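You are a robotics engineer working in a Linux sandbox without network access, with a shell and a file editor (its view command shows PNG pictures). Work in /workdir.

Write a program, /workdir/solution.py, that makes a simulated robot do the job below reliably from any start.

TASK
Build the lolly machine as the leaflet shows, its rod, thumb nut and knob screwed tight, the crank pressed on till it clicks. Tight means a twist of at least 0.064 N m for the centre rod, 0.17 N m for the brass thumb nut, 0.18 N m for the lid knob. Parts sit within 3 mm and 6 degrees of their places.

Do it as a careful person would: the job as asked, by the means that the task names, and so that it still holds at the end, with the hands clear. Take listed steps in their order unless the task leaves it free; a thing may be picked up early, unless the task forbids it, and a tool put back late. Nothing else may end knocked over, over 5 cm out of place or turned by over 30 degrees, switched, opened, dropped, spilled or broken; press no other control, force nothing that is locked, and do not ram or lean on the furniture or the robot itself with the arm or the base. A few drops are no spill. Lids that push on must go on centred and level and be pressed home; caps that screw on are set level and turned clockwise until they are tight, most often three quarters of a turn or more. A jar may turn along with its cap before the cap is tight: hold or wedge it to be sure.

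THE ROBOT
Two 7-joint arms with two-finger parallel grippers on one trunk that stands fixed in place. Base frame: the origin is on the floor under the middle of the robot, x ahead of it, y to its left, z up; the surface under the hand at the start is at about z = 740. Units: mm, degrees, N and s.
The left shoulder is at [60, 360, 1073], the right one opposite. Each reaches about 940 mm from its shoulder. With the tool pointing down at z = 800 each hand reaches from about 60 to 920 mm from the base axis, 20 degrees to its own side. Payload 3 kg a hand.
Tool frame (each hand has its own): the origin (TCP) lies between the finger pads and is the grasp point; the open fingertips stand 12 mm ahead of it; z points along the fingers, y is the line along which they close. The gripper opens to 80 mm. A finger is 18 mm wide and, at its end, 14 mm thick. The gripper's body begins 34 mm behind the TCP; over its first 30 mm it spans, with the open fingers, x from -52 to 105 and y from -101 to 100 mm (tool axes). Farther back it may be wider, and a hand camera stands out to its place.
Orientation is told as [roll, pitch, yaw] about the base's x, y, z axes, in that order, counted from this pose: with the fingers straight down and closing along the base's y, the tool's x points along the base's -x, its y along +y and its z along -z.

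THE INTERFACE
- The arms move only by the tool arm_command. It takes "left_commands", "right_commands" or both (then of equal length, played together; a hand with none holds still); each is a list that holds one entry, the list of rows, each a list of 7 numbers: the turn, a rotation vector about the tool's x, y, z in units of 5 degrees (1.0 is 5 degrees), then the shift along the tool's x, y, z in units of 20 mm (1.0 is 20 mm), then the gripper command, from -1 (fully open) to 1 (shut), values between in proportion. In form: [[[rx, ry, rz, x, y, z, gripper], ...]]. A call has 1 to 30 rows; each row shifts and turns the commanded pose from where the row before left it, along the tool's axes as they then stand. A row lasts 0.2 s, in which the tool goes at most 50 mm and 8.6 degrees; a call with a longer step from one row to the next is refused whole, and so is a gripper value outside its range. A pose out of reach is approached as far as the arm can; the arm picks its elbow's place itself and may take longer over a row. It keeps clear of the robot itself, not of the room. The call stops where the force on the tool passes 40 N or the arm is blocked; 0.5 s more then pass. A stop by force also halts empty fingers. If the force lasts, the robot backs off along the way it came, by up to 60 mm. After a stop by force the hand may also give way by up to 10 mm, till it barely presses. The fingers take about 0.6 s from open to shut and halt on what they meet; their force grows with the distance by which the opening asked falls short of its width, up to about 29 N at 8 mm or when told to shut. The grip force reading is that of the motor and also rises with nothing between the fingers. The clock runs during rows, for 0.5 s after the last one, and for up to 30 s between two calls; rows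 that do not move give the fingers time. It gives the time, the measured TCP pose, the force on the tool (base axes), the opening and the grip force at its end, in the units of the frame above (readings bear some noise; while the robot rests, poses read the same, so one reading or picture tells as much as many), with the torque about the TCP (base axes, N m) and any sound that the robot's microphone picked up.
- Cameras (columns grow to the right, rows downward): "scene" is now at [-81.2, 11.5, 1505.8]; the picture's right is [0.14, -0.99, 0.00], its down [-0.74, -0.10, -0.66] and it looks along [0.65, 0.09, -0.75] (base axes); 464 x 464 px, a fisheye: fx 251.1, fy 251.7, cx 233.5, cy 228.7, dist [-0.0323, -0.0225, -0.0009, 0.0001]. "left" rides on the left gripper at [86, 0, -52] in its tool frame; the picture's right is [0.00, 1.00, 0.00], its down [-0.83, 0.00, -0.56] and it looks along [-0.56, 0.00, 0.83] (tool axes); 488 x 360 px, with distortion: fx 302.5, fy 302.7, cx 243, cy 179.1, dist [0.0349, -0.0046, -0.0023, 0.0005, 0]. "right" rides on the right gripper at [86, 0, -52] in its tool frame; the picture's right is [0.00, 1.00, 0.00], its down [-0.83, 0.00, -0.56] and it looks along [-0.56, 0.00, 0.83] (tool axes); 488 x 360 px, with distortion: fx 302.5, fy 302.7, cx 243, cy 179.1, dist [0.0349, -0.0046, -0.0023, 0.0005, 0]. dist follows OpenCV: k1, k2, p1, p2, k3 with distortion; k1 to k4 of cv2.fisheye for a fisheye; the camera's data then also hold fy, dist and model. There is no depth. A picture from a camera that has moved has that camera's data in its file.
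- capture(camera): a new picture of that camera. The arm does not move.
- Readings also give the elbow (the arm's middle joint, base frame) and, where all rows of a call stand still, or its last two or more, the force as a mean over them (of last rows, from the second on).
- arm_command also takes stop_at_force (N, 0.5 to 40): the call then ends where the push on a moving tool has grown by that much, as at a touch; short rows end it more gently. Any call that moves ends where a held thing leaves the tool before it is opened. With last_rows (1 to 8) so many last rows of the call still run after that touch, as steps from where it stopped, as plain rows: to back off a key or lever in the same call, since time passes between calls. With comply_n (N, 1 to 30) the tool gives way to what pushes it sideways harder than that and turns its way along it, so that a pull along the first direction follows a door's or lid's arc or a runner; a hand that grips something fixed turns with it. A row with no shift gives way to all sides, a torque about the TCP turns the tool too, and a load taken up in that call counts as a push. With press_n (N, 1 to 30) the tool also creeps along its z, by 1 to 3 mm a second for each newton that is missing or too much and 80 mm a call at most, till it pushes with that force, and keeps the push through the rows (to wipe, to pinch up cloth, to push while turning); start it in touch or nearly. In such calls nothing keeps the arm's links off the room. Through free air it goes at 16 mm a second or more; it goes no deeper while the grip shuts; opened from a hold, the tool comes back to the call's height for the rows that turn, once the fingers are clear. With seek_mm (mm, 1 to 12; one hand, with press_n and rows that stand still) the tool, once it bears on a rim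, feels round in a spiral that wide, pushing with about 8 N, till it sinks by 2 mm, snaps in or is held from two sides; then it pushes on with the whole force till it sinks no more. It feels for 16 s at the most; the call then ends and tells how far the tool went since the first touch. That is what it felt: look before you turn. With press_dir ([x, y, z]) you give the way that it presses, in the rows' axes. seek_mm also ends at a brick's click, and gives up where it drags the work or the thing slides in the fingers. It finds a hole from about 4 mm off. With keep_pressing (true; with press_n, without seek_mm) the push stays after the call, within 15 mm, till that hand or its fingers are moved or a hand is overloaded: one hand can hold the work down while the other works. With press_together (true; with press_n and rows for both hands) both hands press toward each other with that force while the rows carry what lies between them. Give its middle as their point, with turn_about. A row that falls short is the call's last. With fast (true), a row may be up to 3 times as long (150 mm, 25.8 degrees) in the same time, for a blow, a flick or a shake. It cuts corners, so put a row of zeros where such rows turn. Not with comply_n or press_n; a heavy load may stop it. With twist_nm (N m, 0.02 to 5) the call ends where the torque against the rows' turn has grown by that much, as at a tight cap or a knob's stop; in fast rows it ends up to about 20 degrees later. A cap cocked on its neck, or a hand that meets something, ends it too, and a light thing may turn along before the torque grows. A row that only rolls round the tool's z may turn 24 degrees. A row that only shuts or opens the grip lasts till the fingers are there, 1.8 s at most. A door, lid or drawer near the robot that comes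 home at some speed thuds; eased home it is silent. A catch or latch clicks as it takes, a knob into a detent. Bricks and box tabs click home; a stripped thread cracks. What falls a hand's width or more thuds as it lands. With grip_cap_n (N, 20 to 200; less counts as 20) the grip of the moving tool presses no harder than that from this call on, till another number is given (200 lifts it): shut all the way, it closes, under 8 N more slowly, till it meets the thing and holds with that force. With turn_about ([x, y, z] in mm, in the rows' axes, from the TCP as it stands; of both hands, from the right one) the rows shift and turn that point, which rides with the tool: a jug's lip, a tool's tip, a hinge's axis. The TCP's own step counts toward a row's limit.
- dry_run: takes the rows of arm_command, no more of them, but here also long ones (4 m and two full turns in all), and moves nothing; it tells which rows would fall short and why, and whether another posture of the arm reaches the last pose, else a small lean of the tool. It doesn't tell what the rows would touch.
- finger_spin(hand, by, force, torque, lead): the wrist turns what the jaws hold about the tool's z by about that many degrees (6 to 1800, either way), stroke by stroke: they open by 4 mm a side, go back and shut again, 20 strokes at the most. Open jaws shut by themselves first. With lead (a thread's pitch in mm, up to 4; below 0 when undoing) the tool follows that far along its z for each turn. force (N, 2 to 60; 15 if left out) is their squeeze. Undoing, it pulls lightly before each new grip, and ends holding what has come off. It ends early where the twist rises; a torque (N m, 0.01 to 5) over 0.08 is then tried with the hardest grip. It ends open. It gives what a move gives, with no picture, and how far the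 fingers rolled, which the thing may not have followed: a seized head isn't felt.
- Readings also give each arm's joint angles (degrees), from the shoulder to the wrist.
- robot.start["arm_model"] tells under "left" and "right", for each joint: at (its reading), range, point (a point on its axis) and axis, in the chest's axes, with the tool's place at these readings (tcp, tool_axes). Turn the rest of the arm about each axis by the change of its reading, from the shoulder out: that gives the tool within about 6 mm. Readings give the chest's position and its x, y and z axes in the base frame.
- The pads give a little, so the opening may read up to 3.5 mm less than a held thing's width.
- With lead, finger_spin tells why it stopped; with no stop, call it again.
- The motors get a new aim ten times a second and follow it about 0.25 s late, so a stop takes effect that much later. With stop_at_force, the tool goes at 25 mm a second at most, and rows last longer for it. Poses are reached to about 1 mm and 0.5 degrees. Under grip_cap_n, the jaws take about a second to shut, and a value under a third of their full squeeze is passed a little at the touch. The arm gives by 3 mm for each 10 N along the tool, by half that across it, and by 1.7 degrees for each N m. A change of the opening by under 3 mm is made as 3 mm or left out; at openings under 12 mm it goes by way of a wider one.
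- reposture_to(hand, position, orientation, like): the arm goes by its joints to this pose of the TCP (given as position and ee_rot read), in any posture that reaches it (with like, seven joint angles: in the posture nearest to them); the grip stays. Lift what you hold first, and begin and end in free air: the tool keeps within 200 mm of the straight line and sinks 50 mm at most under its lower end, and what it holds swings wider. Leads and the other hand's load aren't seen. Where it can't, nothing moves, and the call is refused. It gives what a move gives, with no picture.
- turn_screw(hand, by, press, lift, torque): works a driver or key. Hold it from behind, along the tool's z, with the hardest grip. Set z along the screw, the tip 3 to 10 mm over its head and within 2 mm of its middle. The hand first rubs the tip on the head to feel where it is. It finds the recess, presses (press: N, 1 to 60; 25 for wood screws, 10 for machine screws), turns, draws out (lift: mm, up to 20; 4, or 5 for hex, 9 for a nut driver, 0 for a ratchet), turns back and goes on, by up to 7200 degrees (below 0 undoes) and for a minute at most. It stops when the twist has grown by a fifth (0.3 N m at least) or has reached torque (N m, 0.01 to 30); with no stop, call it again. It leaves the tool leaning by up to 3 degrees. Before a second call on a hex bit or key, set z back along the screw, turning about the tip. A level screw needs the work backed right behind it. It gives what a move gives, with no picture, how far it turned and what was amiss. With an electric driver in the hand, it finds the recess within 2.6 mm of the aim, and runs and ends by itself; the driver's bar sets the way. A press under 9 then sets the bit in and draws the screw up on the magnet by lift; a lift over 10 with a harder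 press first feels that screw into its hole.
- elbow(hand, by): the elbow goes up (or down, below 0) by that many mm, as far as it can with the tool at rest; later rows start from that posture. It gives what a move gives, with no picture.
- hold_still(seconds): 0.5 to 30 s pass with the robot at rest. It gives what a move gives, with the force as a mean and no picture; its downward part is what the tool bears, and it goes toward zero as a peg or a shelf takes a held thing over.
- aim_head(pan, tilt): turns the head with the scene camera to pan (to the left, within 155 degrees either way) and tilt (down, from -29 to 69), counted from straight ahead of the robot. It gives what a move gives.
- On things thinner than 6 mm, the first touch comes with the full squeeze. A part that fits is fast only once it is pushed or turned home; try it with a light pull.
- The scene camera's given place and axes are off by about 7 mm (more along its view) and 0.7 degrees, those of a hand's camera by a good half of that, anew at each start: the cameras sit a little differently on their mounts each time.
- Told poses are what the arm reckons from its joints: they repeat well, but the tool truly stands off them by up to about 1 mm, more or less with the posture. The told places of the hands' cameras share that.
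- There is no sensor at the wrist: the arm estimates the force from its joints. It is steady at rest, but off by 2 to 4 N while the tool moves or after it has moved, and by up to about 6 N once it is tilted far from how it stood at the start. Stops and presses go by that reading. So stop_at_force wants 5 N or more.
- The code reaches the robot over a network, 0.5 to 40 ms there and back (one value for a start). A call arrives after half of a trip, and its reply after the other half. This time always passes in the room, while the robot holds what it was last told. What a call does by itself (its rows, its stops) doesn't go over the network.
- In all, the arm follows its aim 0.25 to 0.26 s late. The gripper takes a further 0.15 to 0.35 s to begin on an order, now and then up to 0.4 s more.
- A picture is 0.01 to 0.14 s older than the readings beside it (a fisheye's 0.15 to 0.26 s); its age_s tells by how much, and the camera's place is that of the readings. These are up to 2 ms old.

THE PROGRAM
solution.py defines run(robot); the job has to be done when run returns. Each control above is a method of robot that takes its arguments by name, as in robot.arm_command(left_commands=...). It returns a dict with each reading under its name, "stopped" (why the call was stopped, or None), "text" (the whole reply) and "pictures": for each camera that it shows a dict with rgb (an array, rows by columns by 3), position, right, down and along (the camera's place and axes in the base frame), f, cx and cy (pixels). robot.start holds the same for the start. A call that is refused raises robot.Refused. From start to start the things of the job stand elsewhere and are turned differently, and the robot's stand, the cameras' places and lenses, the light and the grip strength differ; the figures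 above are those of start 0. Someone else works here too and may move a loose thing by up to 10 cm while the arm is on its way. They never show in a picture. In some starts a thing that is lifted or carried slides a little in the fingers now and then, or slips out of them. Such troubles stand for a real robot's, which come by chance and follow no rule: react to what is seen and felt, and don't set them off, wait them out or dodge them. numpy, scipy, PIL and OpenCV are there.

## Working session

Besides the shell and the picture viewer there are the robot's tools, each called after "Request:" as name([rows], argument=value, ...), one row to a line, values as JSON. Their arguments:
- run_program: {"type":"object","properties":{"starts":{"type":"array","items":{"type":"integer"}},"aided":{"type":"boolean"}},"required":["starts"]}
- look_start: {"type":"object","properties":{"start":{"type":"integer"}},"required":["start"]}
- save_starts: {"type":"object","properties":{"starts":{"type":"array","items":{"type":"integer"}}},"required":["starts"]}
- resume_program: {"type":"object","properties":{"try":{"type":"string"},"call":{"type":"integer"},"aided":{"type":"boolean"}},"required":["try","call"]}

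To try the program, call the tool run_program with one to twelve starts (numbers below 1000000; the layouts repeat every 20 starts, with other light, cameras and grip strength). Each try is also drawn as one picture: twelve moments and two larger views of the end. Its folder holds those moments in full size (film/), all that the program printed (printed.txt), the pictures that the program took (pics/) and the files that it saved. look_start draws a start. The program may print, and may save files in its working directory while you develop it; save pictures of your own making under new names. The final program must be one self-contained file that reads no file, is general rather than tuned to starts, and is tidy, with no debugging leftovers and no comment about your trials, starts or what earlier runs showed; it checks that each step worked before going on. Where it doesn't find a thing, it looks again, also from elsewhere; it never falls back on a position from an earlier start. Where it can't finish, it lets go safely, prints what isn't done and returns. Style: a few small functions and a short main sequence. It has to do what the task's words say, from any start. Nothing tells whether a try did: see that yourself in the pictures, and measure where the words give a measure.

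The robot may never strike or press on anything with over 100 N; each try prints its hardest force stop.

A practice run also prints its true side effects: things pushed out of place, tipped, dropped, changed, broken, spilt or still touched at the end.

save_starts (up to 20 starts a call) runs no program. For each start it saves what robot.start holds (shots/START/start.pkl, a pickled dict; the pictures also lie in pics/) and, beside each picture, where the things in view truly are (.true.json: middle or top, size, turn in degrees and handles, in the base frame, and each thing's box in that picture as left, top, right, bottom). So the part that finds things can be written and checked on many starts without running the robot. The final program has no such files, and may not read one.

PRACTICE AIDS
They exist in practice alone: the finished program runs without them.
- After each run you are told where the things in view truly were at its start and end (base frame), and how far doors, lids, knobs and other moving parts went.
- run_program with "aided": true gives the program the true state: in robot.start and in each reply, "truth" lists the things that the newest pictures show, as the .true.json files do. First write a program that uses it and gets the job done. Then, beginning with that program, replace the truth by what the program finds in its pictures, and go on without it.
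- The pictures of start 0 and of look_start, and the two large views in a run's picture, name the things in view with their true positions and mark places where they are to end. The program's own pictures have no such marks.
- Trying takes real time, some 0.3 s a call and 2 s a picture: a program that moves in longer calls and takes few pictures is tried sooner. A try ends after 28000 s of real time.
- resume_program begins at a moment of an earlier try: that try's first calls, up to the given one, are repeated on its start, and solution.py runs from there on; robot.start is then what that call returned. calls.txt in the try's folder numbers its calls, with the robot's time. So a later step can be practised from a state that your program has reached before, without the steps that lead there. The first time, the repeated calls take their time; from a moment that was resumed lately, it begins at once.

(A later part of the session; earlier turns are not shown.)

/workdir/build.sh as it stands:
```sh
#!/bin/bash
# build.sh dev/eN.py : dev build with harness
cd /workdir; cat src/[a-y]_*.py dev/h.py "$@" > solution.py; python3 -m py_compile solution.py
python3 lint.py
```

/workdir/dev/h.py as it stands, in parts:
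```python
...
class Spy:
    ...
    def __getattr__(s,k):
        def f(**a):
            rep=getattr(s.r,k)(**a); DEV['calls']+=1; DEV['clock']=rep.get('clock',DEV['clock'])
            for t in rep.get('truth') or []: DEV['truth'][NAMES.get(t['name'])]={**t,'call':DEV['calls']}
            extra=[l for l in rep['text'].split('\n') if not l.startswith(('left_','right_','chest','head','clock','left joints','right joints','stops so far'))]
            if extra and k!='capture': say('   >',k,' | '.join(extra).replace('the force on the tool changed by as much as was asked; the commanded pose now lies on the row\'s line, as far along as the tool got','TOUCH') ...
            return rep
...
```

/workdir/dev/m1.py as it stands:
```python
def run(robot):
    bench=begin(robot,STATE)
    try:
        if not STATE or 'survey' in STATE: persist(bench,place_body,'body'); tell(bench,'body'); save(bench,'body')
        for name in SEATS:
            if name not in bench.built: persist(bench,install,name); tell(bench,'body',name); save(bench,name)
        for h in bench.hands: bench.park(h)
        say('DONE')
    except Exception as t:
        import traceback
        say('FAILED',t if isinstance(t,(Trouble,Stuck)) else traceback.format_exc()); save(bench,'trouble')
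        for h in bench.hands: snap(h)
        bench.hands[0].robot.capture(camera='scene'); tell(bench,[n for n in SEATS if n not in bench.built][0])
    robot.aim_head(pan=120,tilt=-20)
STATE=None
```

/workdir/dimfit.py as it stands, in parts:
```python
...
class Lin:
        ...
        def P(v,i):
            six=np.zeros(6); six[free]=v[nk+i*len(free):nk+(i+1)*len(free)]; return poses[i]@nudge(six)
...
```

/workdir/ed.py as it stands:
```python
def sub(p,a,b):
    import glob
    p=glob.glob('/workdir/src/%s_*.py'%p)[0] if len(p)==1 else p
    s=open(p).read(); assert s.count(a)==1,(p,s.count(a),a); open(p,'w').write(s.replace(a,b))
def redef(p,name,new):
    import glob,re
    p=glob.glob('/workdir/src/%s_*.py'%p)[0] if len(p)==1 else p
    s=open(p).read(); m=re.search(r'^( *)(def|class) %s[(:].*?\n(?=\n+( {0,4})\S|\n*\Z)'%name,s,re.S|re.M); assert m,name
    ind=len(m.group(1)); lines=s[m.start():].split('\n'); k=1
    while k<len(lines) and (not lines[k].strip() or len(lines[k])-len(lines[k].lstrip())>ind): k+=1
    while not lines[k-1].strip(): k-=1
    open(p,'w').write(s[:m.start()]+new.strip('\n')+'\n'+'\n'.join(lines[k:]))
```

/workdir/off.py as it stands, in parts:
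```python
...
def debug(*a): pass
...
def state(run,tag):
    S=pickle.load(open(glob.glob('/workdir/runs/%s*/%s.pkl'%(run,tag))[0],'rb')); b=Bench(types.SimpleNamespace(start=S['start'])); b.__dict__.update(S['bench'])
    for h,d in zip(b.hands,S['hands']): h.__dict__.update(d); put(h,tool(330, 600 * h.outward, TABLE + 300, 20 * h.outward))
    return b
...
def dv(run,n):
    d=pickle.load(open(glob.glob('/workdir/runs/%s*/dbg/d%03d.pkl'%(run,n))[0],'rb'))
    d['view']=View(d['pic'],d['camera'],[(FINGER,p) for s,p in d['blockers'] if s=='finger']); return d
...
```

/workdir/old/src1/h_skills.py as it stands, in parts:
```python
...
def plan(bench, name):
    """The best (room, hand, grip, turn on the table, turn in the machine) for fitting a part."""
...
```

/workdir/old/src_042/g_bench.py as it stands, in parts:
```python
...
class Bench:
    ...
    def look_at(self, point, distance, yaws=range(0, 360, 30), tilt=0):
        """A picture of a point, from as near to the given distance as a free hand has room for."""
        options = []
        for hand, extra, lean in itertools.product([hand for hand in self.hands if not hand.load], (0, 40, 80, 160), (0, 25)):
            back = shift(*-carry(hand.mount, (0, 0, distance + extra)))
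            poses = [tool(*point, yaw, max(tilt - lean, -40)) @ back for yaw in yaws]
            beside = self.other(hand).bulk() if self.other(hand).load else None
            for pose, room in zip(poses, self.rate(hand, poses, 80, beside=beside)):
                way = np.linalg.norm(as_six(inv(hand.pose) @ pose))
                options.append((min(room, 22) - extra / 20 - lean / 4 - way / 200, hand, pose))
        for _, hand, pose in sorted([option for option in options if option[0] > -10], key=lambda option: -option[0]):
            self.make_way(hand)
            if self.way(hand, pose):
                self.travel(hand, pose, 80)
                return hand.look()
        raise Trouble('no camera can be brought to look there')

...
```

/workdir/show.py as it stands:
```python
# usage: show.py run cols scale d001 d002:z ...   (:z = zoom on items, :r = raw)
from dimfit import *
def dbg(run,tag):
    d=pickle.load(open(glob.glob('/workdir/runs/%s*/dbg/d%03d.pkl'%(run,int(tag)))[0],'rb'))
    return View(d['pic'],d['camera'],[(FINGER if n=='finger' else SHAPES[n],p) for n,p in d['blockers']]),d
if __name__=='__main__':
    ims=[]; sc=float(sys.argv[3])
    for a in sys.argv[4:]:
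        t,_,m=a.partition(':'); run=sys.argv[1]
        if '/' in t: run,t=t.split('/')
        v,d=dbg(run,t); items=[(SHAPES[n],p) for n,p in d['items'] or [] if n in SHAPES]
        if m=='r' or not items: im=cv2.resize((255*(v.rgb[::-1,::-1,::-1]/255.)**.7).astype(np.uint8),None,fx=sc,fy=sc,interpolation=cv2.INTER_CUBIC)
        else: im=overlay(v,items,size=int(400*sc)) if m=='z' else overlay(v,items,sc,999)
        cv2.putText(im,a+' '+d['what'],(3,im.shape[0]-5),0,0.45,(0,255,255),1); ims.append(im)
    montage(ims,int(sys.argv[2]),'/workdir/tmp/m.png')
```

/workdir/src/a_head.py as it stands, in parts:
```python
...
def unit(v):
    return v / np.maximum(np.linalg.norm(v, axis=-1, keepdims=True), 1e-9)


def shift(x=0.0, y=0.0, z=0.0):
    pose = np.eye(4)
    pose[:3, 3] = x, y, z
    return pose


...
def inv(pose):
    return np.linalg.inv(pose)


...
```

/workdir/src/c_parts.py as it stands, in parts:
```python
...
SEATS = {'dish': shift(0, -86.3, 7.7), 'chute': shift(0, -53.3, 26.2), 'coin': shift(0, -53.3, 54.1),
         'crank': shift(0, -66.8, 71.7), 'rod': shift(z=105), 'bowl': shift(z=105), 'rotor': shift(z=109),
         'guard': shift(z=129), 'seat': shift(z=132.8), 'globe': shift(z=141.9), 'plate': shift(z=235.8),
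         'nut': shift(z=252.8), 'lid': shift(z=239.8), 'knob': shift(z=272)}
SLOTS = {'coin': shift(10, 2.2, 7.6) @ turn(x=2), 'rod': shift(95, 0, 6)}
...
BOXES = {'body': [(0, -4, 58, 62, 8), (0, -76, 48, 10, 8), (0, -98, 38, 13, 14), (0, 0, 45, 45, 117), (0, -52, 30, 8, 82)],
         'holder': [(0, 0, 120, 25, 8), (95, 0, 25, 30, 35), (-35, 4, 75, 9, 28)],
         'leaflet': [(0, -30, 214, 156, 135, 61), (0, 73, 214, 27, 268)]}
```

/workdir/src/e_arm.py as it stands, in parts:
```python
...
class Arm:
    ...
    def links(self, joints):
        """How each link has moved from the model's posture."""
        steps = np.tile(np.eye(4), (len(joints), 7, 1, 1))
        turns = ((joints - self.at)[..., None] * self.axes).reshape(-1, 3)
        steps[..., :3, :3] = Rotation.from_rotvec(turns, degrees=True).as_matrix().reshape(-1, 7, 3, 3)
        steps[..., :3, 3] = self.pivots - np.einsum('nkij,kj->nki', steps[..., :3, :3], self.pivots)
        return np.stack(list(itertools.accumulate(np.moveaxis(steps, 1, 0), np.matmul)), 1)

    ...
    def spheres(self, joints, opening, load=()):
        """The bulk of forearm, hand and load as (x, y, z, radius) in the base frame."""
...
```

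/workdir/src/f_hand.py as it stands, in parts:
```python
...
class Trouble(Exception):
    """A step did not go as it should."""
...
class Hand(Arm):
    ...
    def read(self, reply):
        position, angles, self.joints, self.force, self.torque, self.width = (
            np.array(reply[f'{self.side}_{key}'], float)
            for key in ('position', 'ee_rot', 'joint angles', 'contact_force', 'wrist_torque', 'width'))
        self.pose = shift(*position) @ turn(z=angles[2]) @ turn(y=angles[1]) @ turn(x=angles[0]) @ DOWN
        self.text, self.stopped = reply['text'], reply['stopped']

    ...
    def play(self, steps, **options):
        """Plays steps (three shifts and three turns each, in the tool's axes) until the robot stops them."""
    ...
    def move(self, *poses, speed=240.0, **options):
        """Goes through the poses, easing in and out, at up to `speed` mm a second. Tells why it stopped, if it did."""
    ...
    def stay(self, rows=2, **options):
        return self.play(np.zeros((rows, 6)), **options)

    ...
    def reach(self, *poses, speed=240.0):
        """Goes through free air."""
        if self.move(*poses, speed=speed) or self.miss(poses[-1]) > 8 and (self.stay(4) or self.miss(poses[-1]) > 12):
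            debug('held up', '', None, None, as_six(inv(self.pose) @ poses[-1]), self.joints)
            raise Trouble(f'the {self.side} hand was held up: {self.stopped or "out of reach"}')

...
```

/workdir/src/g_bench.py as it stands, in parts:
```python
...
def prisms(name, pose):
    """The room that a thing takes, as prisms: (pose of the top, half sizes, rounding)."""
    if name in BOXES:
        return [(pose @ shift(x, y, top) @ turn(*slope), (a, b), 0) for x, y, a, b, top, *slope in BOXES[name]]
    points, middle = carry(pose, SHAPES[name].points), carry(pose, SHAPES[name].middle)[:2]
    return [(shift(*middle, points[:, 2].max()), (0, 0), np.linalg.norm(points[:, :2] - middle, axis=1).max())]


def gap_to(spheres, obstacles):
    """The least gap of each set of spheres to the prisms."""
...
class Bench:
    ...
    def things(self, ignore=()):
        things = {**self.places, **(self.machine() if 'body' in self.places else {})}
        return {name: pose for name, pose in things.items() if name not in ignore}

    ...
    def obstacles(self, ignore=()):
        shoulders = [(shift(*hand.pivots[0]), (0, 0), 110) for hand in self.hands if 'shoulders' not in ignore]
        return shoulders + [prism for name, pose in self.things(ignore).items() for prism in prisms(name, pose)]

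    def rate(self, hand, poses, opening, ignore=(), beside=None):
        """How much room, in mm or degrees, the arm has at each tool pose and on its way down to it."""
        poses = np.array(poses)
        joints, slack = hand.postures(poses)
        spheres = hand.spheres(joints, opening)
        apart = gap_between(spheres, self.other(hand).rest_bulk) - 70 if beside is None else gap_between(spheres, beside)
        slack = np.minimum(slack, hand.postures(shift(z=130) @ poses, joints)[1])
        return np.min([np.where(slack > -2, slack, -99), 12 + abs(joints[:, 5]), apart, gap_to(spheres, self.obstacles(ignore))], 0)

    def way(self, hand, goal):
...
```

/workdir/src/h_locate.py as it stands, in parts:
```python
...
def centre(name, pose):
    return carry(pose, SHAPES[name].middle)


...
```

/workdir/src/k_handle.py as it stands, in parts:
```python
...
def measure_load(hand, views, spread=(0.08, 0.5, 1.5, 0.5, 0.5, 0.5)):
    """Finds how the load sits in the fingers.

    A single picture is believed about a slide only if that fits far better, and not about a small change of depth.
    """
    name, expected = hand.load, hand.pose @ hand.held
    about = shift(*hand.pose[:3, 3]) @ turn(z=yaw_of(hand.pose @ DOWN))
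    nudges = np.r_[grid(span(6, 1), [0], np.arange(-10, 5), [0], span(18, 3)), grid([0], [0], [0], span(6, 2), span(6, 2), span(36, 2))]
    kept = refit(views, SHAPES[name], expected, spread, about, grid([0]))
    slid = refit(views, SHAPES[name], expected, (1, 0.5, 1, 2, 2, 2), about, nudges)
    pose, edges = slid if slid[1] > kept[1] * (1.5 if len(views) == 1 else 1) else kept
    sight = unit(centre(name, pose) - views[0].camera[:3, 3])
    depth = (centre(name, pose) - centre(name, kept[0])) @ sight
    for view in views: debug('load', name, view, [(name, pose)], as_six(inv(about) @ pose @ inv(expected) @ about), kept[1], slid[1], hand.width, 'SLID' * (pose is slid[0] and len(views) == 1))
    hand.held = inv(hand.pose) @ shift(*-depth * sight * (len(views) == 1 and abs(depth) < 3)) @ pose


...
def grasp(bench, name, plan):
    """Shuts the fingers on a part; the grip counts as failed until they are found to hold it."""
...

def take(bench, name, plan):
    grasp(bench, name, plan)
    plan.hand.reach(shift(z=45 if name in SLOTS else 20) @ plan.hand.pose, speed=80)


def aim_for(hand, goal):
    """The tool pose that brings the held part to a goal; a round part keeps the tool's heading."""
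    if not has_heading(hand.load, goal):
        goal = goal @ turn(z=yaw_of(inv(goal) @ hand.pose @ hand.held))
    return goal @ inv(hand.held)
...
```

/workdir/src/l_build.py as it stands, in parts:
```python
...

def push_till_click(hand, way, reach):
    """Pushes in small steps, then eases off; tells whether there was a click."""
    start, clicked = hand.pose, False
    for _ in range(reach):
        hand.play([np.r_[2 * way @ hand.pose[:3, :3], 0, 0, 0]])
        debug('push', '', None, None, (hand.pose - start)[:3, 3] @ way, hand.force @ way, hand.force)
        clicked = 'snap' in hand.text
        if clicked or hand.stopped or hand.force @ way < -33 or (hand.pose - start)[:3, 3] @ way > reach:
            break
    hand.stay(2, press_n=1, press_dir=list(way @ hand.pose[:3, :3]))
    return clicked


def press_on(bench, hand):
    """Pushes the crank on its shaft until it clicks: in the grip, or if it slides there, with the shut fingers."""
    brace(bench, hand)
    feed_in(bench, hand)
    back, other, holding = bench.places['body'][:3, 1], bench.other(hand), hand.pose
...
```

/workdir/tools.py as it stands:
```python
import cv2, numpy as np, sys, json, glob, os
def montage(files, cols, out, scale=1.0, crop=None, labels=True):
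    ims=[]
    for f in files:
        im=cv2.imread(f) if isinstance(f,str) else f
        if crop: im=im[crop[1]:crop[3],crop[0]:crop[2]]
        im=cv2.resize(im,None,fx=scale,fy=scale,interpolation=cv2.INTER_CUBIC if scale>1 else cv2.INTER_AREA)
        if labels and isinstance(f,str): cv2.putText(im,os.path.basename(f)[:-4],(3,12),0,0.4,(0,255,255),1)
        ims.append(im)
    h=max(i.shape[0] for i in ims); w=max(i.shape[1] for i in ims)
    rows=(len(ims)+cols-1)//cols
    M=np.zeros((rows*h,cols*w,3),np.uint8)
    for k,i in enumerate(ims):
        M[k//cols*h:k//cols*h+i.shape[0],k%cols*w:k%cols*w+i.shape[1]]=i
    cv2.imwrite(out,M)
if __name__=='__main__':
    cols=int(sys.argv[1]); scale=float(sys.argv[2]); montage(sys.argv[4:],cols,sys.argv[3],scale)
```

View /workdir/tmp/m.png

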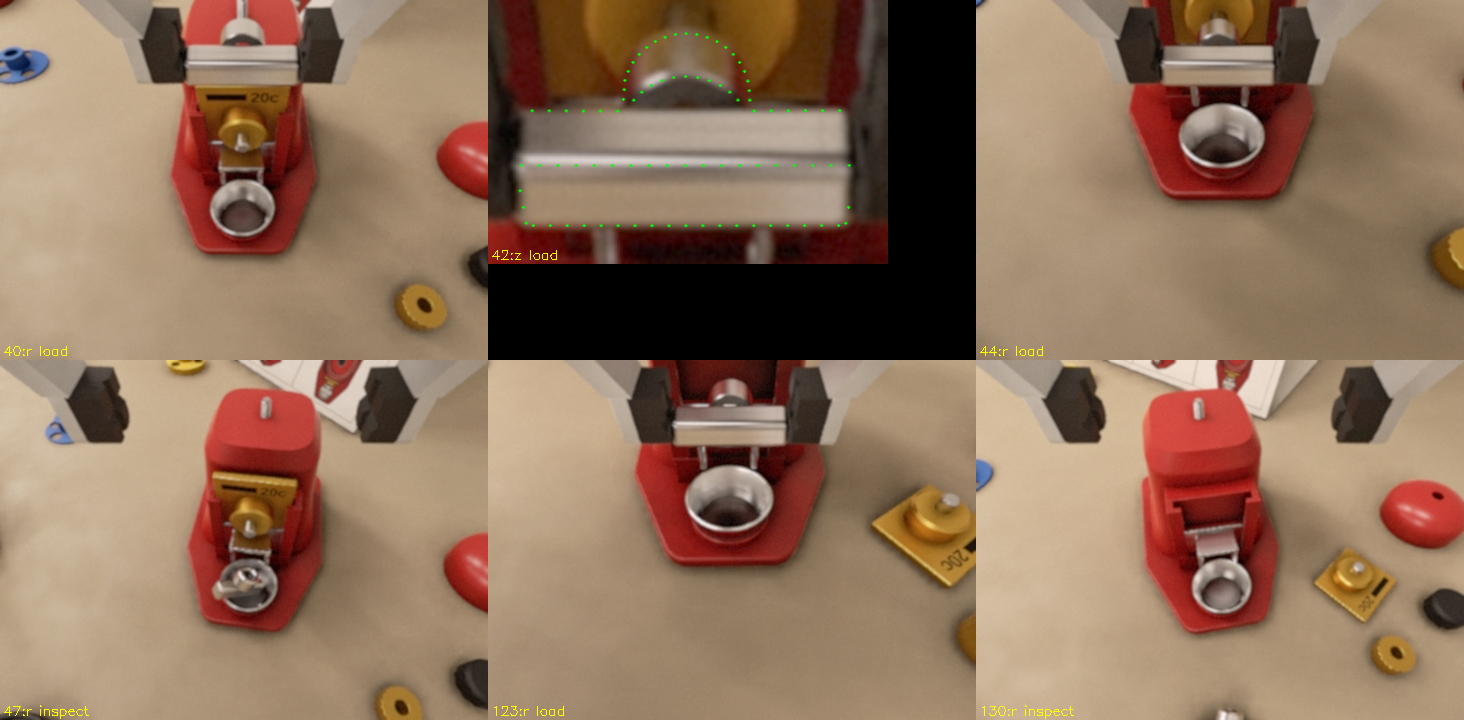

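```bash
cd /workdir && sed -i "s/'stops so far'))/'stops so far','hardest press'))/" dev/h.py; cat > tmp/w4.py <<'E'
import glob,re,numpy as np
np.set_printoptions(suppress=True,precision=1,linewidth=200)
for f in sorted(glob.glob('runs/04[37]*/log.txt')+glob.glob('runs/05*/log.txt')):
    L=open(f).read().split('\n')
    for i,l in enumerate(L):
        m=re.match(r'\[(\d+) \d+s\] load (\w+) (d\d+) \[(.*)\] (\S+) (\S+) (\S+) SLID',l)
        if m:
            v=np.array(m.group(4).split(),float)
            if (np.linalg.norm(v[:3])>2.8 or np.linalg.norm(v[3:])>6) and int(m.group(1))<1300:
                prev=[x.split()[2] for x in L[max(i-12,0):i] if len(x.split())>2 and x.split()[2] in('gripped','fed','slotted','load')][-2:]
                print(f[5:17],m.group(2),m.group(3),v,m.group(5),m.group(6),*prev)
E
python3 tmp/w4.py | sed 's/  */ /g' | grep -v "205.*crank d[12]"; ./lr 051_start205 470 600 150 200 | grep -E "not ready|gripped|set down|heard|leant|plan|held up" | sed 's/  */ /g'; for s in 201 209 213 214; do grep -E "fed crank|push|snap" runs/051_start$s/log.txt | sed -e 's/^[^]]*\] *//' -e 's/ *\[[^]]*\]\( 0\)\?$//' -e 's/> arm_command//' -e 's/  */ /g' | tr '\n' ';'; echo; done
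```

```text
043_start144 coin d033 [ 1.1 0. -5.5 0.2 1.1 0.2] 0.34 0.62 gripped load
043_start144 knob d139 [ 0.9 -0.1 -0.2 -0.1 -6.9 -6. ] 0.29 0.47 load fed
043_start146 crank d051 [ 2.9 0.1 -0.9 -0.7 2.8 0.2] 0.41 0.63 load fed
043_start151 knob d126 [ 3.6 -0.1 -2.2 -0.2 -2.8 -0.1] 0.46 0.71 load fed
047_start186 coin d045 [ 4. 0.1 -8. 0.4 15.6 0.1] 0.07 0.21 gripped
047_start186 coin d046 [ 4.8 -0.3 3.4 1.3 -15.7 0.8] 0.19 0.61 gripped load
047_start186 crank d069 [ 3.4 -0.1 -3.5 -0. 7.8 -0.4] 0.37 0.75 gripped load
047_start187 crank d040 [ 2.8 0. -2.2 -0. 1.7 0.1] 0.42 0.77 gripped load
047_start188 crank d049 [ 3. -0. -1.7 -0.2 -0.7 -0.6] 0.49 0.77 gripped load
047_start194 crank d039 [ 4.7 -0.1 -2.4 0.3 -7.2 -0.8] 0.44 0.67 slotted gripped
047_start194 knob d148 [ -0.4 0.1 -10.3 0.3 4.2 -0. ] 0.04 0.58 load fed
050_start202 crank d042 [ 2.2 0.1 -2. 0. 3.3 0.4] 0.42 0.79 gripped load
050_start206 crank d049 [ 5.8 -0.1 -5.4 -0.3 -6.8 -0.6] 0.41 0.69 load fed
050_start212 bowl d076 [ 3. -0.4 -0.6 0.7 -0.2 0.2] 0.22 0.53 gripped
050_start215 knob d115 [ 2.9 -0.1 -1.5 -0.4 -4.3 -0.1] 0.4 0.66 load fed
050_start218 knob d127 [ 1.8 -0. -1.4 -0.1 -6.2 -0.1] 0.36 0.64 fed gripped
051_start205 crank d042 [ 4.4 -0.1 -3.1 -0.2 0.2 0. ] 0.37 0.59 load fed
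[471 655s] not ready crank -99.0 [-0.51 0.86 0.05] crank left 0.23 28.19 [-0.7 -0.71 0.08]
[485 708s] gripped crank 9.4 9.4 [-0.1 0. 0.2]
[494 720s] set down crank [ 2. 1.93 -0.49 -0.44 0.02 0.11] [ 2. -1. -3.2]
[512 753s] not ready crank -99.0 [ 0.59 -0.79 0.14] crank left 35.86 45.42 [ 0.5 -0.52 0.69]
[529 807s] gripped crank 9.4 9.0 [ 1.2 -0.3 -1.7]
[538 816s] set down crank [-2.3 2.31 -4.1 -0.03 -0.11 0.09] [ 4.4 -1.6 -1.9]
[554 839s] not ready crank -19.14 [0. 0.24 0.97] crank right -1.08 20.13 [0. 0.24 0.97]
[564 882s] > arm_command the right forearm leant on something, up to 17 N
[565 883s] > arm_command the right forearm leant on something, up to 33 N | hardest press of base, trunk or arm so far: 33 N
[566 884s] > arm_command the right forearm leant on something, up to 46 N | hardest press of base, trunk or arm so far: 46 N | stopped in row 1 (ri
[566 884s] held up [-0.01 1.99 3.38 -0.16 0.1 -0.32] [ 20.7 56.6 29.2 88.2 -21. 43. -86. ]
[566 884s] TROUBLE the right hand was held up: stopped in row 1 (right hand): the arm was blocked (forearm on something outside); the commanded pose i
[568 889s] > arm_command the right forearm leant on something, up to 7 N | hardest press of base, trunk or arm so far: 46 N
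[592 927s] not ready crank -18.77 [0. 0.24 0.97] crank left -0.96 34.86 [0. 0.24 0.97]
fed crank [-0.2 -0.03 13.53];fed crank [-0.37 -0.07 4.16];fed crank [-0.46 0.05 -0.2 ];push 0.44 -5.05;push 1.02 -7.51;push 2.94 -8.37;push 4.06 -12.69;push 5.4 -14.93;push 6.22 -17.27; heard: snap;push 7.36 -16.47;
fed crank [-0.32 0.47 13.84];fed crank [-0.32 0.15 4.83];fed crank [-0.04 0.3 4.92];fed crank [0.59 0.27 4.83] [-0.5 0.1 -0.4] 1;fed crank [-0.37 0.77 0.11] [-1.8 1.4 -0.2] 2;push 0.21 -5.07;push 0.76 -9.11;push 1.85 -10.69;push 3.07 -13.17;push 4.35 -15.42;push 5.83 -18.24;push 6.35 -18.55; heard: snap;push 8.01 -21.18;
fed crank [-0.03 -0.07 13.96];fed crank [-0.25 0.27 0.48];push 0.17 -4.11;push 1.24 -6.64;push 2.24 -9.21;push 2.79 -11.36;push 3.81 -13.69;push 4.91 -15.44; heard: snap;push 6.77 -17.18;
fed crank [ 0.36 -0.22 13.75];fed crank [0.63 0.15 5.54];fed crank [0.06 0.85 0.05];push 0.21 -7.48;push 1.49 -8.56;push 2.61 -11.3;push 4.18 -14.27;push 6.09 -14.71;push 7.22 -16.77;push 8.36 -18.66; heard: snap;push 10.13 -19.4;
```

```bash
cd /workdir && cat > tmp/w5.py <<'E'
exec(open('off.py').read())
last=None
for n in range(46,125):
    d=dv('051_start205',n); t=d['truth']; s=[(k,t[k]['centre'],t[k]['tilt']) for k in ('coin','body','globe')]
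    if last is None or max(np.linalg.norm(np.subtract(a[1],b[1])) for a,b in zip(s,last))>2: print(n,d['what'],t['coin']['call'],s,t['crank']['centre'])
    last=s
b=state('051_start205','coin'); h=b.hands[1]; j=np.array([[20.7,56.6,29.2,88.2,-21,43,-86]])
S=h.spheres(j,52)[0]; P=(h.links(j)[:,-1]@h.tool)[0]; print(P[:3])
for name,p in b.things().items():
    g=gap_to(S[:,None],prisms(name,p))
    if g.min()<25: print(name,g.min().round(1),g.argmin(),len(S),S[g.argmin()])
E
OMP_NUM_THREADS=1 python3 - < tmp/w5.py; cat tmp/v7.py | head -20
```

```text
46 machine 336 [('coin', [609.0, -71.0, 817.0], 92), ('body', [635.0, -46.0, 798.0], 0), ('globe', [554.0, -363.0, 790.0], 0)] [588.0, -89.0, 772.0]
90 load 487 [('coin', [610.0, -67.0, 817.0], 92), ('body', [636.0, -42.0, 798.0], 0), ('globe', [554.0, -363.0, 790.0], 0)] [586.0, -78.0, 774.0]
91 load 492 [('coin', [665.0, -167.0, 752.0], 0), ('body', [636.0, -42.0, 798.0], 0), ('globe', [554.0, -363.0, 790.0], 0)] [651.0, 225.0, 781.0]
[[  0.76  -0.64  -0.13 532.83]
 [ -0.63  -0.77   0.11 146.51]
 [ -0.18  -0.    -0.98 757.98]]
guard -3.1 10 32 [553.55 172.2  755.05  10.  ]
rod -5.0 28 32 [453.01  91.94 972.91  58.  ]
import glob,re,collections,numpy as np
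rows=[]
for f in sorted(glob.glob('runs/04[2-7]*/log.txt')):
    prev=''
    for l in open(f):
        m=re.search(r'^\[(\d+).*\] load (\w+) (d\d+) \[(.*)\] (\S+) (\S+) (\S+) ?(SLID)?',l)
        if m and 'gripped' not in prev:
            six=np.array(m.group(4).split(),float); k,s=float(m.group(5)),float(m.group(6))
            rows.append((f.split('/')[1][:3]+f.split('/')[1][-4:],m.group(1),m.group(2),m.group(3),six,k,s,bool(m.group(8))))
        if '>' not in l: prev=l
print(len(rows))
c=collections.Counter((r[2],'S' if r[7] else 'amb' if r[6]>1.25*r[5] else 'ok') for r in rows)
for n in dict.fromkeys(r[2] for r in rows): print(n,[c[n,k] for k in('ok','amb','S')],end='; ')
print()
for r in rows:
    if r[7] and (np.linalg.norm(r[4][:3])>2.5 or np.linalg.norm(r[4][3:])>4): print(*r[:4],r[4].round(1),*r[5:7])
```

```bash
cd /workdir && grep -E "held up  " runs/051_start207/log.txt runs/047*/log.txt | cut -c1-160; python3 tmp/v7.py | sed 's/  */ /g' | grep -v "^04[37]" | tail -32; ./lr 051_start233 340 440 150 200 | grep -E "not ready|gripped|measure|closer|TROUBLE" | sed -e 's/  */ /g' | awk '!s[$1 $3]++'
```

```text
runs/051_start207/log.txt:[344 530s] held up   [ 12.8  -36.99  -1.19  -3.65  -9.91 -22.51] [ 30.2  22.2  51.9  96.6 -21.2  65.9  35.2]
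runs/051_start207/log.txt:[346 538s] held up   [-37.78 -12.28  93.71 -23.25 -15.47 -87.99] [ 30.2  22.2  51.9  96.6 -21.2  65.9  35.2]
runs/051_start207/log.txt:[408 661s] held up   [ 12.99 -39.6   -0.83  -4.11 -10.47 -23.48] [ 28.9  24.7  54.8  94.9 -24.1  68.1  37.9]
runs/051_start207/log.txt:[410 669s] held up   [-39.46 -13.65  55.56 -27.29 -19.97 -87.88] [ 28.9  24.7  54.8  94.9 -24.1  68.1  37.9]
runs/051_start207/log.txt:[471 785s] held up   [ 13.01 -37.24  -1.4   -3.39 -10.1  -23.64] [ 30.5  22.7  51.6  96.  -20.9  66.3  35.9]
runs/051_start207/log.txt:[495 851s] held up   [  4.63 -19.15   0.48   0.75  -0.4    0.54] [ 21.3  22.2  41.8  80.9 -46.4  55.7  54.5]
runs/047_start189/log.txt:[924 1534s] held up   [ 26.47  18.79   4.81  -1.73  -9.88 110.25] [ 56.2  34.2  19.8  85.  -10.2  71.2 -32.9]
runs/047_start189/log.txt:[926 1536s] held up   [ 83.34   5.11 100.37   7.61 -21.86  19.73] [ 56.2  34.2  19.8  85.  -10.2  71.2 -32.9]
runs/047_start189/log.txt:[928 1548s] held up   [  55.81    6.63 -108.93    0.82  -11.83  149.69] [ 56.2  34.2  19.8  85.  -10.2  71.2 -32.9]
runs/047_start191/log.txt:[470 777s] held up   [ 4.75  2.79  6.42 -0.31  0.1   0.21] [ 46.7  41.3  22.7  96.6 -85.7  44.  -68.1]
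runs/047_start194/log.txt:[281 388s] held up   [-47.27   1.42  45.89   0.07   0.08  -0.3 ] [ 58.3  31.   16.3  98.1 -55.5  73.8 -54.2]
runs/047_start194/log.txt:[305 454s] held up   [-48.51   0.38  47.64   0.14   0.     0.24] [ 55.3  31.1  19.8  98.3 -57.3  74.5 -52.7]
1073
body [12, 8, 23]; dish [116, 12, 2]; coin [102, 9, 3]; globe [51, 4, 3]; nut [53, 2, 3]; knob [38, 18, 5]; plate [46, 1, 3]; chute [86, 9, 1]; crank [73, 20, 6]; rod [128, 4, 0]; bowl [58, 2, 0]; rotor [40, 1, 1]; guard [50, 0, 1]; seat [43, 0, 1]; lid [29, 3, 3]; 
042t128 85 body d008 [ 0. -0.1 -0.7 0.2 -1.8 4.1] 0.36 0.64
042t128 172 dish d019 [-0.7 -0.1 0.1 0.6 -5.7 0.1] 0.24 0.52
042t129 95 body d010 [ -0.1 -0.2 -1.1 0.8 -1.1 -15.1] 0.14 0.58
042t129 575 plate d104 [-2.5 0.2 2.1 -0.2 -0.8 -0.9] 0.26 0.6
042t131 64 body d004 [ 0.2 0. -1. -0.4 1.9 4.1] 0.39 0.68
042t132 825 plate d127 [ 1.7 0.2 0.2 -0.8 5.1 -0. ] 0.34 0.64
042t133 88 body d008 [ 0.2 0.1 -1.3 0.1 1.7 -4.6] 0.4 0.68
042t133 964 nut d170 [ 6. 0.3 3. 0.8 -1.3 0.1] 0.16 0.61
042t134 84 body d008 [-0.2 -0.1 -1.1 0.2 -2. 4.4] 0.33 0.62
042t134 169 dish d019 [ 0. -0. 0.4 -0.1 -6.6 -0. ] 0.22 0.49
042t137 1086 nut d183 [ 0.7 0. -5.1 -0.6 -0.7 0. ] 0.22 0.73
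042t141 123 body d015 [ 0.2 0.1 -0.6 -0.7 2.7 4. ] 0.35 0.57
044t150 91 body d009 [-1.1 -0. -2.7 0. -5.6 5.2] 0.2 0.71
046t152 88 body d008 [-0.2 0.1 -0.8 -0.6 -2.4 -4.4] 0.22 0.65
046t152 1064 knob d178 [ 4.5 -0.2 -2.1 -0.2 0.9 -0.2] 0.43 0.67
046t156 433 knob d072 [ 1.2 0.1 -2.2 0.2 6. 0. ] 0.48 0.72
046t157 406 coin d067 [-0.2 0.3 0.4 4.7 -5.4 12.5] 0.15 0.26
046t159 65 body d004 [ 0. -0.1 -0.8 0.1 -1.8 4. ] 0.36 0.65
046t160 273 body d042 [ 0.3 -0.1 -1. 0.6 2.3 -4.1] 0.29 0.6
046t163 1803 body d340 [-0.5 0.2 -1. -1.8 -3.3 -2.1] 0.16 0.47
046t163 1969 body d372 [ 0.4 -0.3 -1.5 2.2 3.7 -2.9] 0.26 0.56
046t165 68 body d004 [ 0.4 0. -0.5 -0. 2.2 4.4] 0.41 0.62
[344 524s] not ready crank -5.8 [0. 0.24 0.97] crank left -4.74 53.72 [0. 0.24 0.97]
[349 530s] measure crank d057 [ 0.19 0.5 -0.12 -0. 0.02 0.07] 0.31 0.29
[353 534s] measure crank d058 [ 0.1 0.01 -0. -0. -0.11 -0.44] 0.24 0.16
[353 534s] TROUBLE the crank is not where it was [0. 0. 0.]
[380 572s] closer crank d062 0.49 0.16 [ 0.01 0.28 -0.96] [422.41 276.76 755.47]
[387 616s] measure crank d065 [ 0.29 -0.58 0.17 0. -0.03 -0.09] 0.45 0.43
[391 620s] measure crank d066 [-0.03 -0.06 0.02 0. -0.06 -0.22] 0.43 0.43
[392 622s] TROUBLE something is in the way of the crank [0. 0. 0.]
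[419 660s] closer crank d070 0.41 0.16 [-0.01 0.28 -0.96] [422.47 277.23 755.21]
[426 704s] measure crank d073 [-0.1 -0.13 0.03 0. 0.05 0.19] 0.47 0.47
[430 708s] measure crank d074 [ 0.04 -0.06 0.01 -0. -0.06 -0.21] 0.51 0.51
[431 710s] TROUBLE something is in the way of the crank [0. 0. 0.]
```

```bash
cd /workdir && cat > tmp/w6.py <<'E'
import glob,re
ok=[]
for f in sorted(glob.glob('runs/0[3-5]*/log.txt')):
    seqs=[];snap=False
    for l in open(f):
        if ' brace ' in l: seqs.append([])
        if 'snap' in l and 'heard' in l: snap=True
        m=re.match(r'\[(\d+) \d+s\] push +(\S+) (\S+)',l)
        if m and seqs:
            try: seqs[-1].append((float(m.group(2)),float(m.group(3)),snap))
            except: pass
            snap=False
    for s in seqs:
        if not s: continue
        if len(s)>12 or not s[-1][2]: print(f[5:17],' '.join('%.0f:%.0f%s'%(a,-b,'*'*c) for a,b,c in s if b<-4 or c))
        else: ok.append((round(s[-1][0]),round(-min(x[1] for x in s))))
print(sorted(ok))
E
python3 tmp/w6.py
```

```text
038_start115 1:6 2:11 3:12 8:7 8:12 10:14 11:15 23:4 23:9 24:13 25:15 26:16 28:20 29:21*
046_start159 0:6 2:9 3:10 4:12 6:15 7:17 8:20 10:21 11:23 16:9 17:11 18:13 19:14 21:16 22:19 23:21*
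047_start186 0:6 2:6 3:10 4:13 6:13 7:17 8:19 10:19 12:20 15:4 15:8 17:10 18:13 19:16 20:15 22:16*
050_start206 0:7 2:9 3:12 4:14 6:16 7:18 8:22 10:24 15:12 22:4 22:10 23:13 25:15 27:15*
050_start218 0:7 2:10 3:12 4:15 5:17 6:18 8:21 9:21 11:22 16:6 16:11 17:14 18:15 20:18 22:19*
051_start205 7:7 9:9 11:12 11:12 36:6 37:8
051_start205 
051_start205 
[(5, 17), (6, 15), (6, 16), (6, 21), (7, 14), (7, 15), (7, 16), (7, 17), (7, 17), (7, 17), (7, 17), (7, 18), (7, 18), (7, 19), (7, 19), (7, 21), (8, 15), (8, 16), (8, 17), (8, 17), (8, 19), (8, 19), (8, 19), (8, 20), (8, 20), (8, 20), (8, 20), (8, 20), (8, 21), (8, 22), (8, 22), (9, 18), (9, 18), (9, 18), (9, 19), (9, 20), (9, 20), (9, 21), (9, 22), (9, 25), (10, 18), (10, 18), (10, 19), (10, 19), (10, 19), (10, 19), (10, 19), (10, 19), (10, 19), (10, 20), (10, 20), (10, 20), (10, 22), (10, 22), (11, 20), (11, 20), (11, 20), (11, 21), (11, 24), (11, 25), (12, 20), (12, 21), (12, 22)]
```

```bash
cd /workdir && ./lr 051_start233 430 566 150 200 | grep -E "measure|TOUCH" | sed -e 's/  */ /g' | cut -c1-70; python3 show.py 051_start233 3 0.8 58:r 74:r $(grep "measure crank" runs/051_start233/log.txt | tail -1 | sed 's/.* d0*\([0-9]*\) .*/\1/'):r
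```

```text
[430 708s] measure crank d074 [ 0.04 -0.06 0.01 -0. -0.06 -0.21] 0.51 
[431 710s] > arm_command stopped in row 2 (left hand): TOUCH
[465 788s] measure crank d081 [ 0.72 -0.44 0.11 -0. -0.08 -0.29] 0.51 
[469 792s] measure crank d082 [-0.17 0.11 -0.02 0. 0.04 0.17] 0.53 0.5
[470 793s] > arm_command stopped in row 2 (left hand): TOUCH
[508 879s] measure crank d090 [-0.23 -2.11 0.45 0.07 0.4 1.93] 0.46 0.
[512 883s] measure crank d091 [ 0.13 -0.02 0. 0.01 0.05 0.26] 0.44 0.3
[513 885s] > arm_command stopped in row 2 (left hand): TOUCH
[559 984s] measure crank d101 [ 0.13 -1.49 0.31 0.08 0.62 2.9 ] 0.5 0.
[563 988s] measure crank d102 [-0. -0.04 0.01 0. 0.03 0.16] 0.44 0.35
[564 989s] > arm_command stopped in row 2 (left hand): TOUCH
```

View /workdir/tmp/m.png

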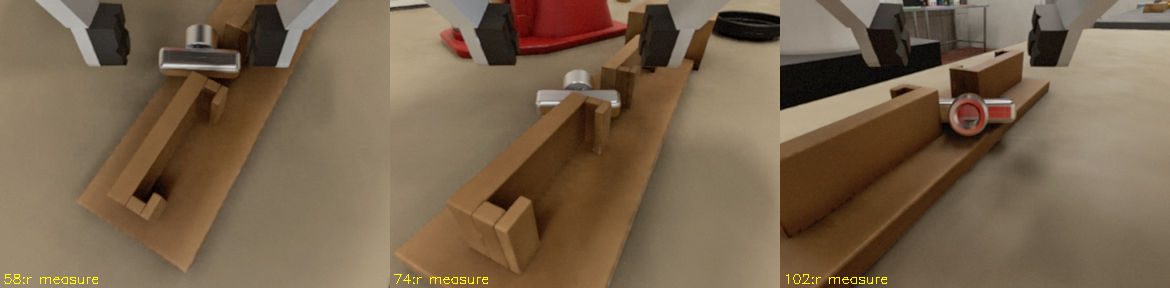

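```bash
cd /workdir && cat > tmp/e.py <<'E'
exec(open('ed.py').read())
sub('c',"(-35, 4, 75, 9, 28)]","(-80, 4, 30, 9, 28), (10, 4, 30, 9, 28)]")
sub('k',"""    A single picture is believed about a slide only if that fits far better, and not about a small change of depth.
""","""    A single picture is believed about a slide only if that fits far better, and about a change of depth only as far as
    the load has also moved across the picture.
""")
sub('k',"""    sight = unit(centre(name, pose) - views[0].camera[:3, 3])
    depth = (centre(name, pose) - centre(name, kept[0])) @ sight
""","""    if len(views) == 1:
        sight, slide = unit(centre(name, pose) - views[0].camera[:3, 3]), centre(name, pose) - centre(name, kept[0])
        depth, across = slide @ sight, np.linalg.norm(np.cross(slide, sight))
        pose = shift(*(np.clip(depth, -across, across) - depth) * sight) @ pose
""")
sub('k',"inv(hand.pose) @ shift(*-depth * sight * (len(views) == 1 and abs(depth) < 3)) @ pose","inv(hand.pose) @ pose")
sub('g',"""        return np.min([np.where(slack > -2, slack, -99), 12 + abs(joints[:, 5]), apart, gap_to(spheres, self.obstacles(ignore))], 0)
""","""        obstacles = self.obstacles(ignore)
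        forearm = 4 * (gap_to(spheres[:, -6:], obstacles) - 6)  # unlike the hand, it cannot feel its way
        return np.min([np.where(slack > -2, slack, -99), 12 + abs(joints[:, 5]), apart, gap_to(spheres, obstacles), forearm], 0)
""")
redef('k','take','''
def take(bench, name, plan):
    """Lifts a part; one that has fallen by the dish is also drawn out from under what overhangs there."""
    hand, dish = plan.hand, bench.places['body'] @ SEATS['dish']
    grasp(bench, name, plan)
    hand.reach(shift(z=45 if name in SLOTS else 20) @ hand.pose, speed=80)
    if 'coin' in bench.built and np.linalg.norm(centre(name, plan.place) - dish[:3, 3]) < 45:
        hand.move(shift(*-45 * dish[:3, 1]) @ hand.pose, stop_at_force=6)
''')
redef('l','push_till_click','''
def push_till_click(hand, way, reach):
    """Pushes in small steps, then eases off; tells whether there was a click."""
    start, forces = hand.pose, []
    for _ in range(reach):
        hand.play([np.r_[2 * way @ hand.pose[:3, :3], 0, 0, 0]])
        debug('push', '', None, None, (hand.pose - start)[:3, 3] @ way, hand.force @ way, hand.force)
        forces.append(-hand.force @ way)
        if 'snap' in hand.text or hand.stopped or forces[-1] > 33 or (hand.pose - start)[:3, 3] @ way > reach:
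            break
    clicked = 'snap' in hand.text
    if not clicked and max(forces) < 13:
        hand.reach(shift(*-15 * way) @ start, speed=40)
        raise Trouble('the crank is not on its shaft')
    hand.stay(2, press_n=1, press_dir=list(way @ hand.pose[:3, :3]))
    return clicked
''')
E
python3 tmp/e.py; ./build.sh dev/m1.py; cat p2; cat tmp/u3.py
```

```text
#!/bin/bash
# p2 script a b : runs a script on seeds a..b-1 on two cores
(KS="range($2,$3,2)" OMP_NUM_THREADS=1 python3 - < $1 > tmp/o1.txt 2>&1 &  KS="range($2+1,$3,2)" OMP_NUM_THREADS=1 python3 - < $1 > tmp/o2.txt 2>&1; wait); sort -n tmp/o1.txt tmp/o2.txt
exec(open('off.py').read())
import os
for k in eval(os.environ['KS']):
    b=randbench(k)
    t=time.time(); p=moved=plan_siting(b); out=[]
    if moved:
        b.places['body']=p.goal
        if min(p[:2])<8: out.append('body %d/%d'%p[:2])
    site=b.places['body']
    t=time.time()-t
    def take(b,n,p): out.append('move %s %d/%d'%(n,p.take,p.put)+' SKEW w%d'%p.grip.width*int(p.grip.skew.trace()<3.99)); b.moving=n
    def view_machine(b,n): pass
    def set_down(b,h,g): b.places[b.moving]=g
    def make_sure(b,n,c,l):
        P=b.places[n]; up=comes_to_rest(n,P[2,:3]); R=np.eye(4); R[:3,:3]=Rotation.align_vectors([UP],[P[:3,:3]@up])[0].as_matrix()@P[:3,:3]
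        Q=shift(*centre(n,P)[:2])@shift(*-carry(R,SHAPES[n].middle)[:2])@R; b.places[n]=shift(z=TABLE-carry(Q,SHAPES[n].hull)[:,2].min())@Q; return True
    for n in SEATS:
        try:
            if 'look_ahead' in globals(): look_ahead(b,n)
            make_ready(b,n)
        except Trouble as e: out.append('FAIL '+n)
        p=plan_fitting(b,n)
        if p.take<3 or p.put<12: out.append('%s %d/%d'%(n,p.take,p.put))
        b.built.append(n); del b.places[n]
    print(k,'moved' if moved else 'stay',site[:2,3].round(),round(yaw_of(site)),'%.0fs'%t,'; '.join(out),flush=True)
```

```bash
cd /workdir && ls && wc -l src/* && cat p2 && cat tmp/u3.py | head -60 && cat ev && cat final.py
```

```text
__pycache__
ba0.py
build.sh
dbgs.py
dev
dimfit.py
ed.py
ev
final.py
geo.py
groups.py
layouts.py
lg
lint.py
lr
meas.py
mk.py
off.py
old
p2
pics
runs
scene.py
shots
show.py
sm
solution.py
src
start0
sv.py
tmp
tools.py
   95 src/a_head.py
  120 src/b_shape.py
  113 src/c_parts.py
  177 src/d_view.py
   82 src/e_arm.py
  119 src/f_hand.py
  157 src/g_bench.py
  168 src/h_locate.py
  149 src/i_find.py
  248 src/j_plan.py
  121 src/k_handle.py
  317 src/l_build.py
   23 src/z_main.py
 1889 total
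#!/bin/bash
# p2 script a b : runs a script on seeds a..b-1 on two cores
(KS="range($2,$3,2)" OMP_NUM_THREADS=1 python3 - < $1 > tmp/o1.txt 2>&1 &  KS="range($2+1,$3,2)" OMP_NUM_THREADS=1 python3 - < $1 > tmp/o2.txt 2>&1; wait); sort -n tmp/o1.txt tmp/o2.txt
exec(open('off.py').read())
import os
for k in eval(os.environ['KS']):
    b=randbench(k)
    t=time.time(); p=moved=plan_siting(b); out=[]
    if moved:
        b.places['body']=p.goal
        if min(p[:2])<8: out.append('body %d/%d'%p[:2])
    site=b.places['body']
    t=time.time()-t
    def take(b,n,p): out.append('move %s %d/%d'%(n,p.take,p.put)+' SKEW w%d'%p.grip.width*int(p.grip.skew.trace()<3.99)); b.moving=n
    def view_machine(b,n): pass
    def set_down(b,h,g): b.places[b.moving]=g
    def make_sure(b,n,c,l):
        P=b.places[n]; up=comes_to_rest(n,P[2,:3]); R=np.eye(4); R[:3,:3]=Rotation.align_vectors([UP],[P[:3,:3]@up])[0].as_matrix()@P[:3,:3]
        Q=shift(*centre(n,P)[:2])@shift(*-carry(R,SHAPES[n].middle)[:2])@R; b.places[n]=shift(z=TABLE-carry(Q,SHAPES[n].hull)[:,2].min())@Q; return True
    for n in SEATS:
        try:
            if 'look_ahead' in globals(): look_ahead(b,n)
            make_ready(b,n)
        except Trouble as e: out.append('FAIL '+n)
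        p=plan_fitting(b,n)
        if p.take<3 or p.put<12: out.append('%s %d/%d'%(n,p.take,p.put))
        b.built.append(n); del b.places[n]
    print(k,'moved' if moved else 'stay',site[:2,3].round(),round(yaw_of(site)),'%.0fs'%t,'; '.join(out),flush=True)
#!/bin/bash
# events of all starts of a run
for d in /workdir/runs/$1*; do echo "== $(basename $d)"; grep -E "TROUBLE|NOW|FAILED|DONE|not ready|heard: crack|out of reach|Error|passe|blocked${2:+|$2}" $d/log.txt | sed -e 's/ *\[0. 0. 0.\]//' -e 's/ @ [0-9]*$//' -e 's/\.0\b//g' -e 's/  */ /g' -e 's/^\[\([0-9]*\) [0-9]*s\]/\1/' | awk '{k=$0; sub(/^[0-9]+ /,"",k); if (prev ~ /DROP/ && k ~ /slipped/) {prev=k; next}; prev=k; if (!(k in seen)) print; seen[k]=1}' | cut -c1-${3:-150}; done
import glob,re,ast
s=''.join(open(f).read() for f in sorted(glob.glob('/workdir/src/[a-z]_*.py')))
s=''.join(l for l in s.splitlines(True) if not re.search(r'\bdebug\(',l))
ast.parse(s); open('/workdir/solution.py','w').write(s); print(len(s.splitlines()),'lines, longest',max(map(len,s.splitlines())))
```

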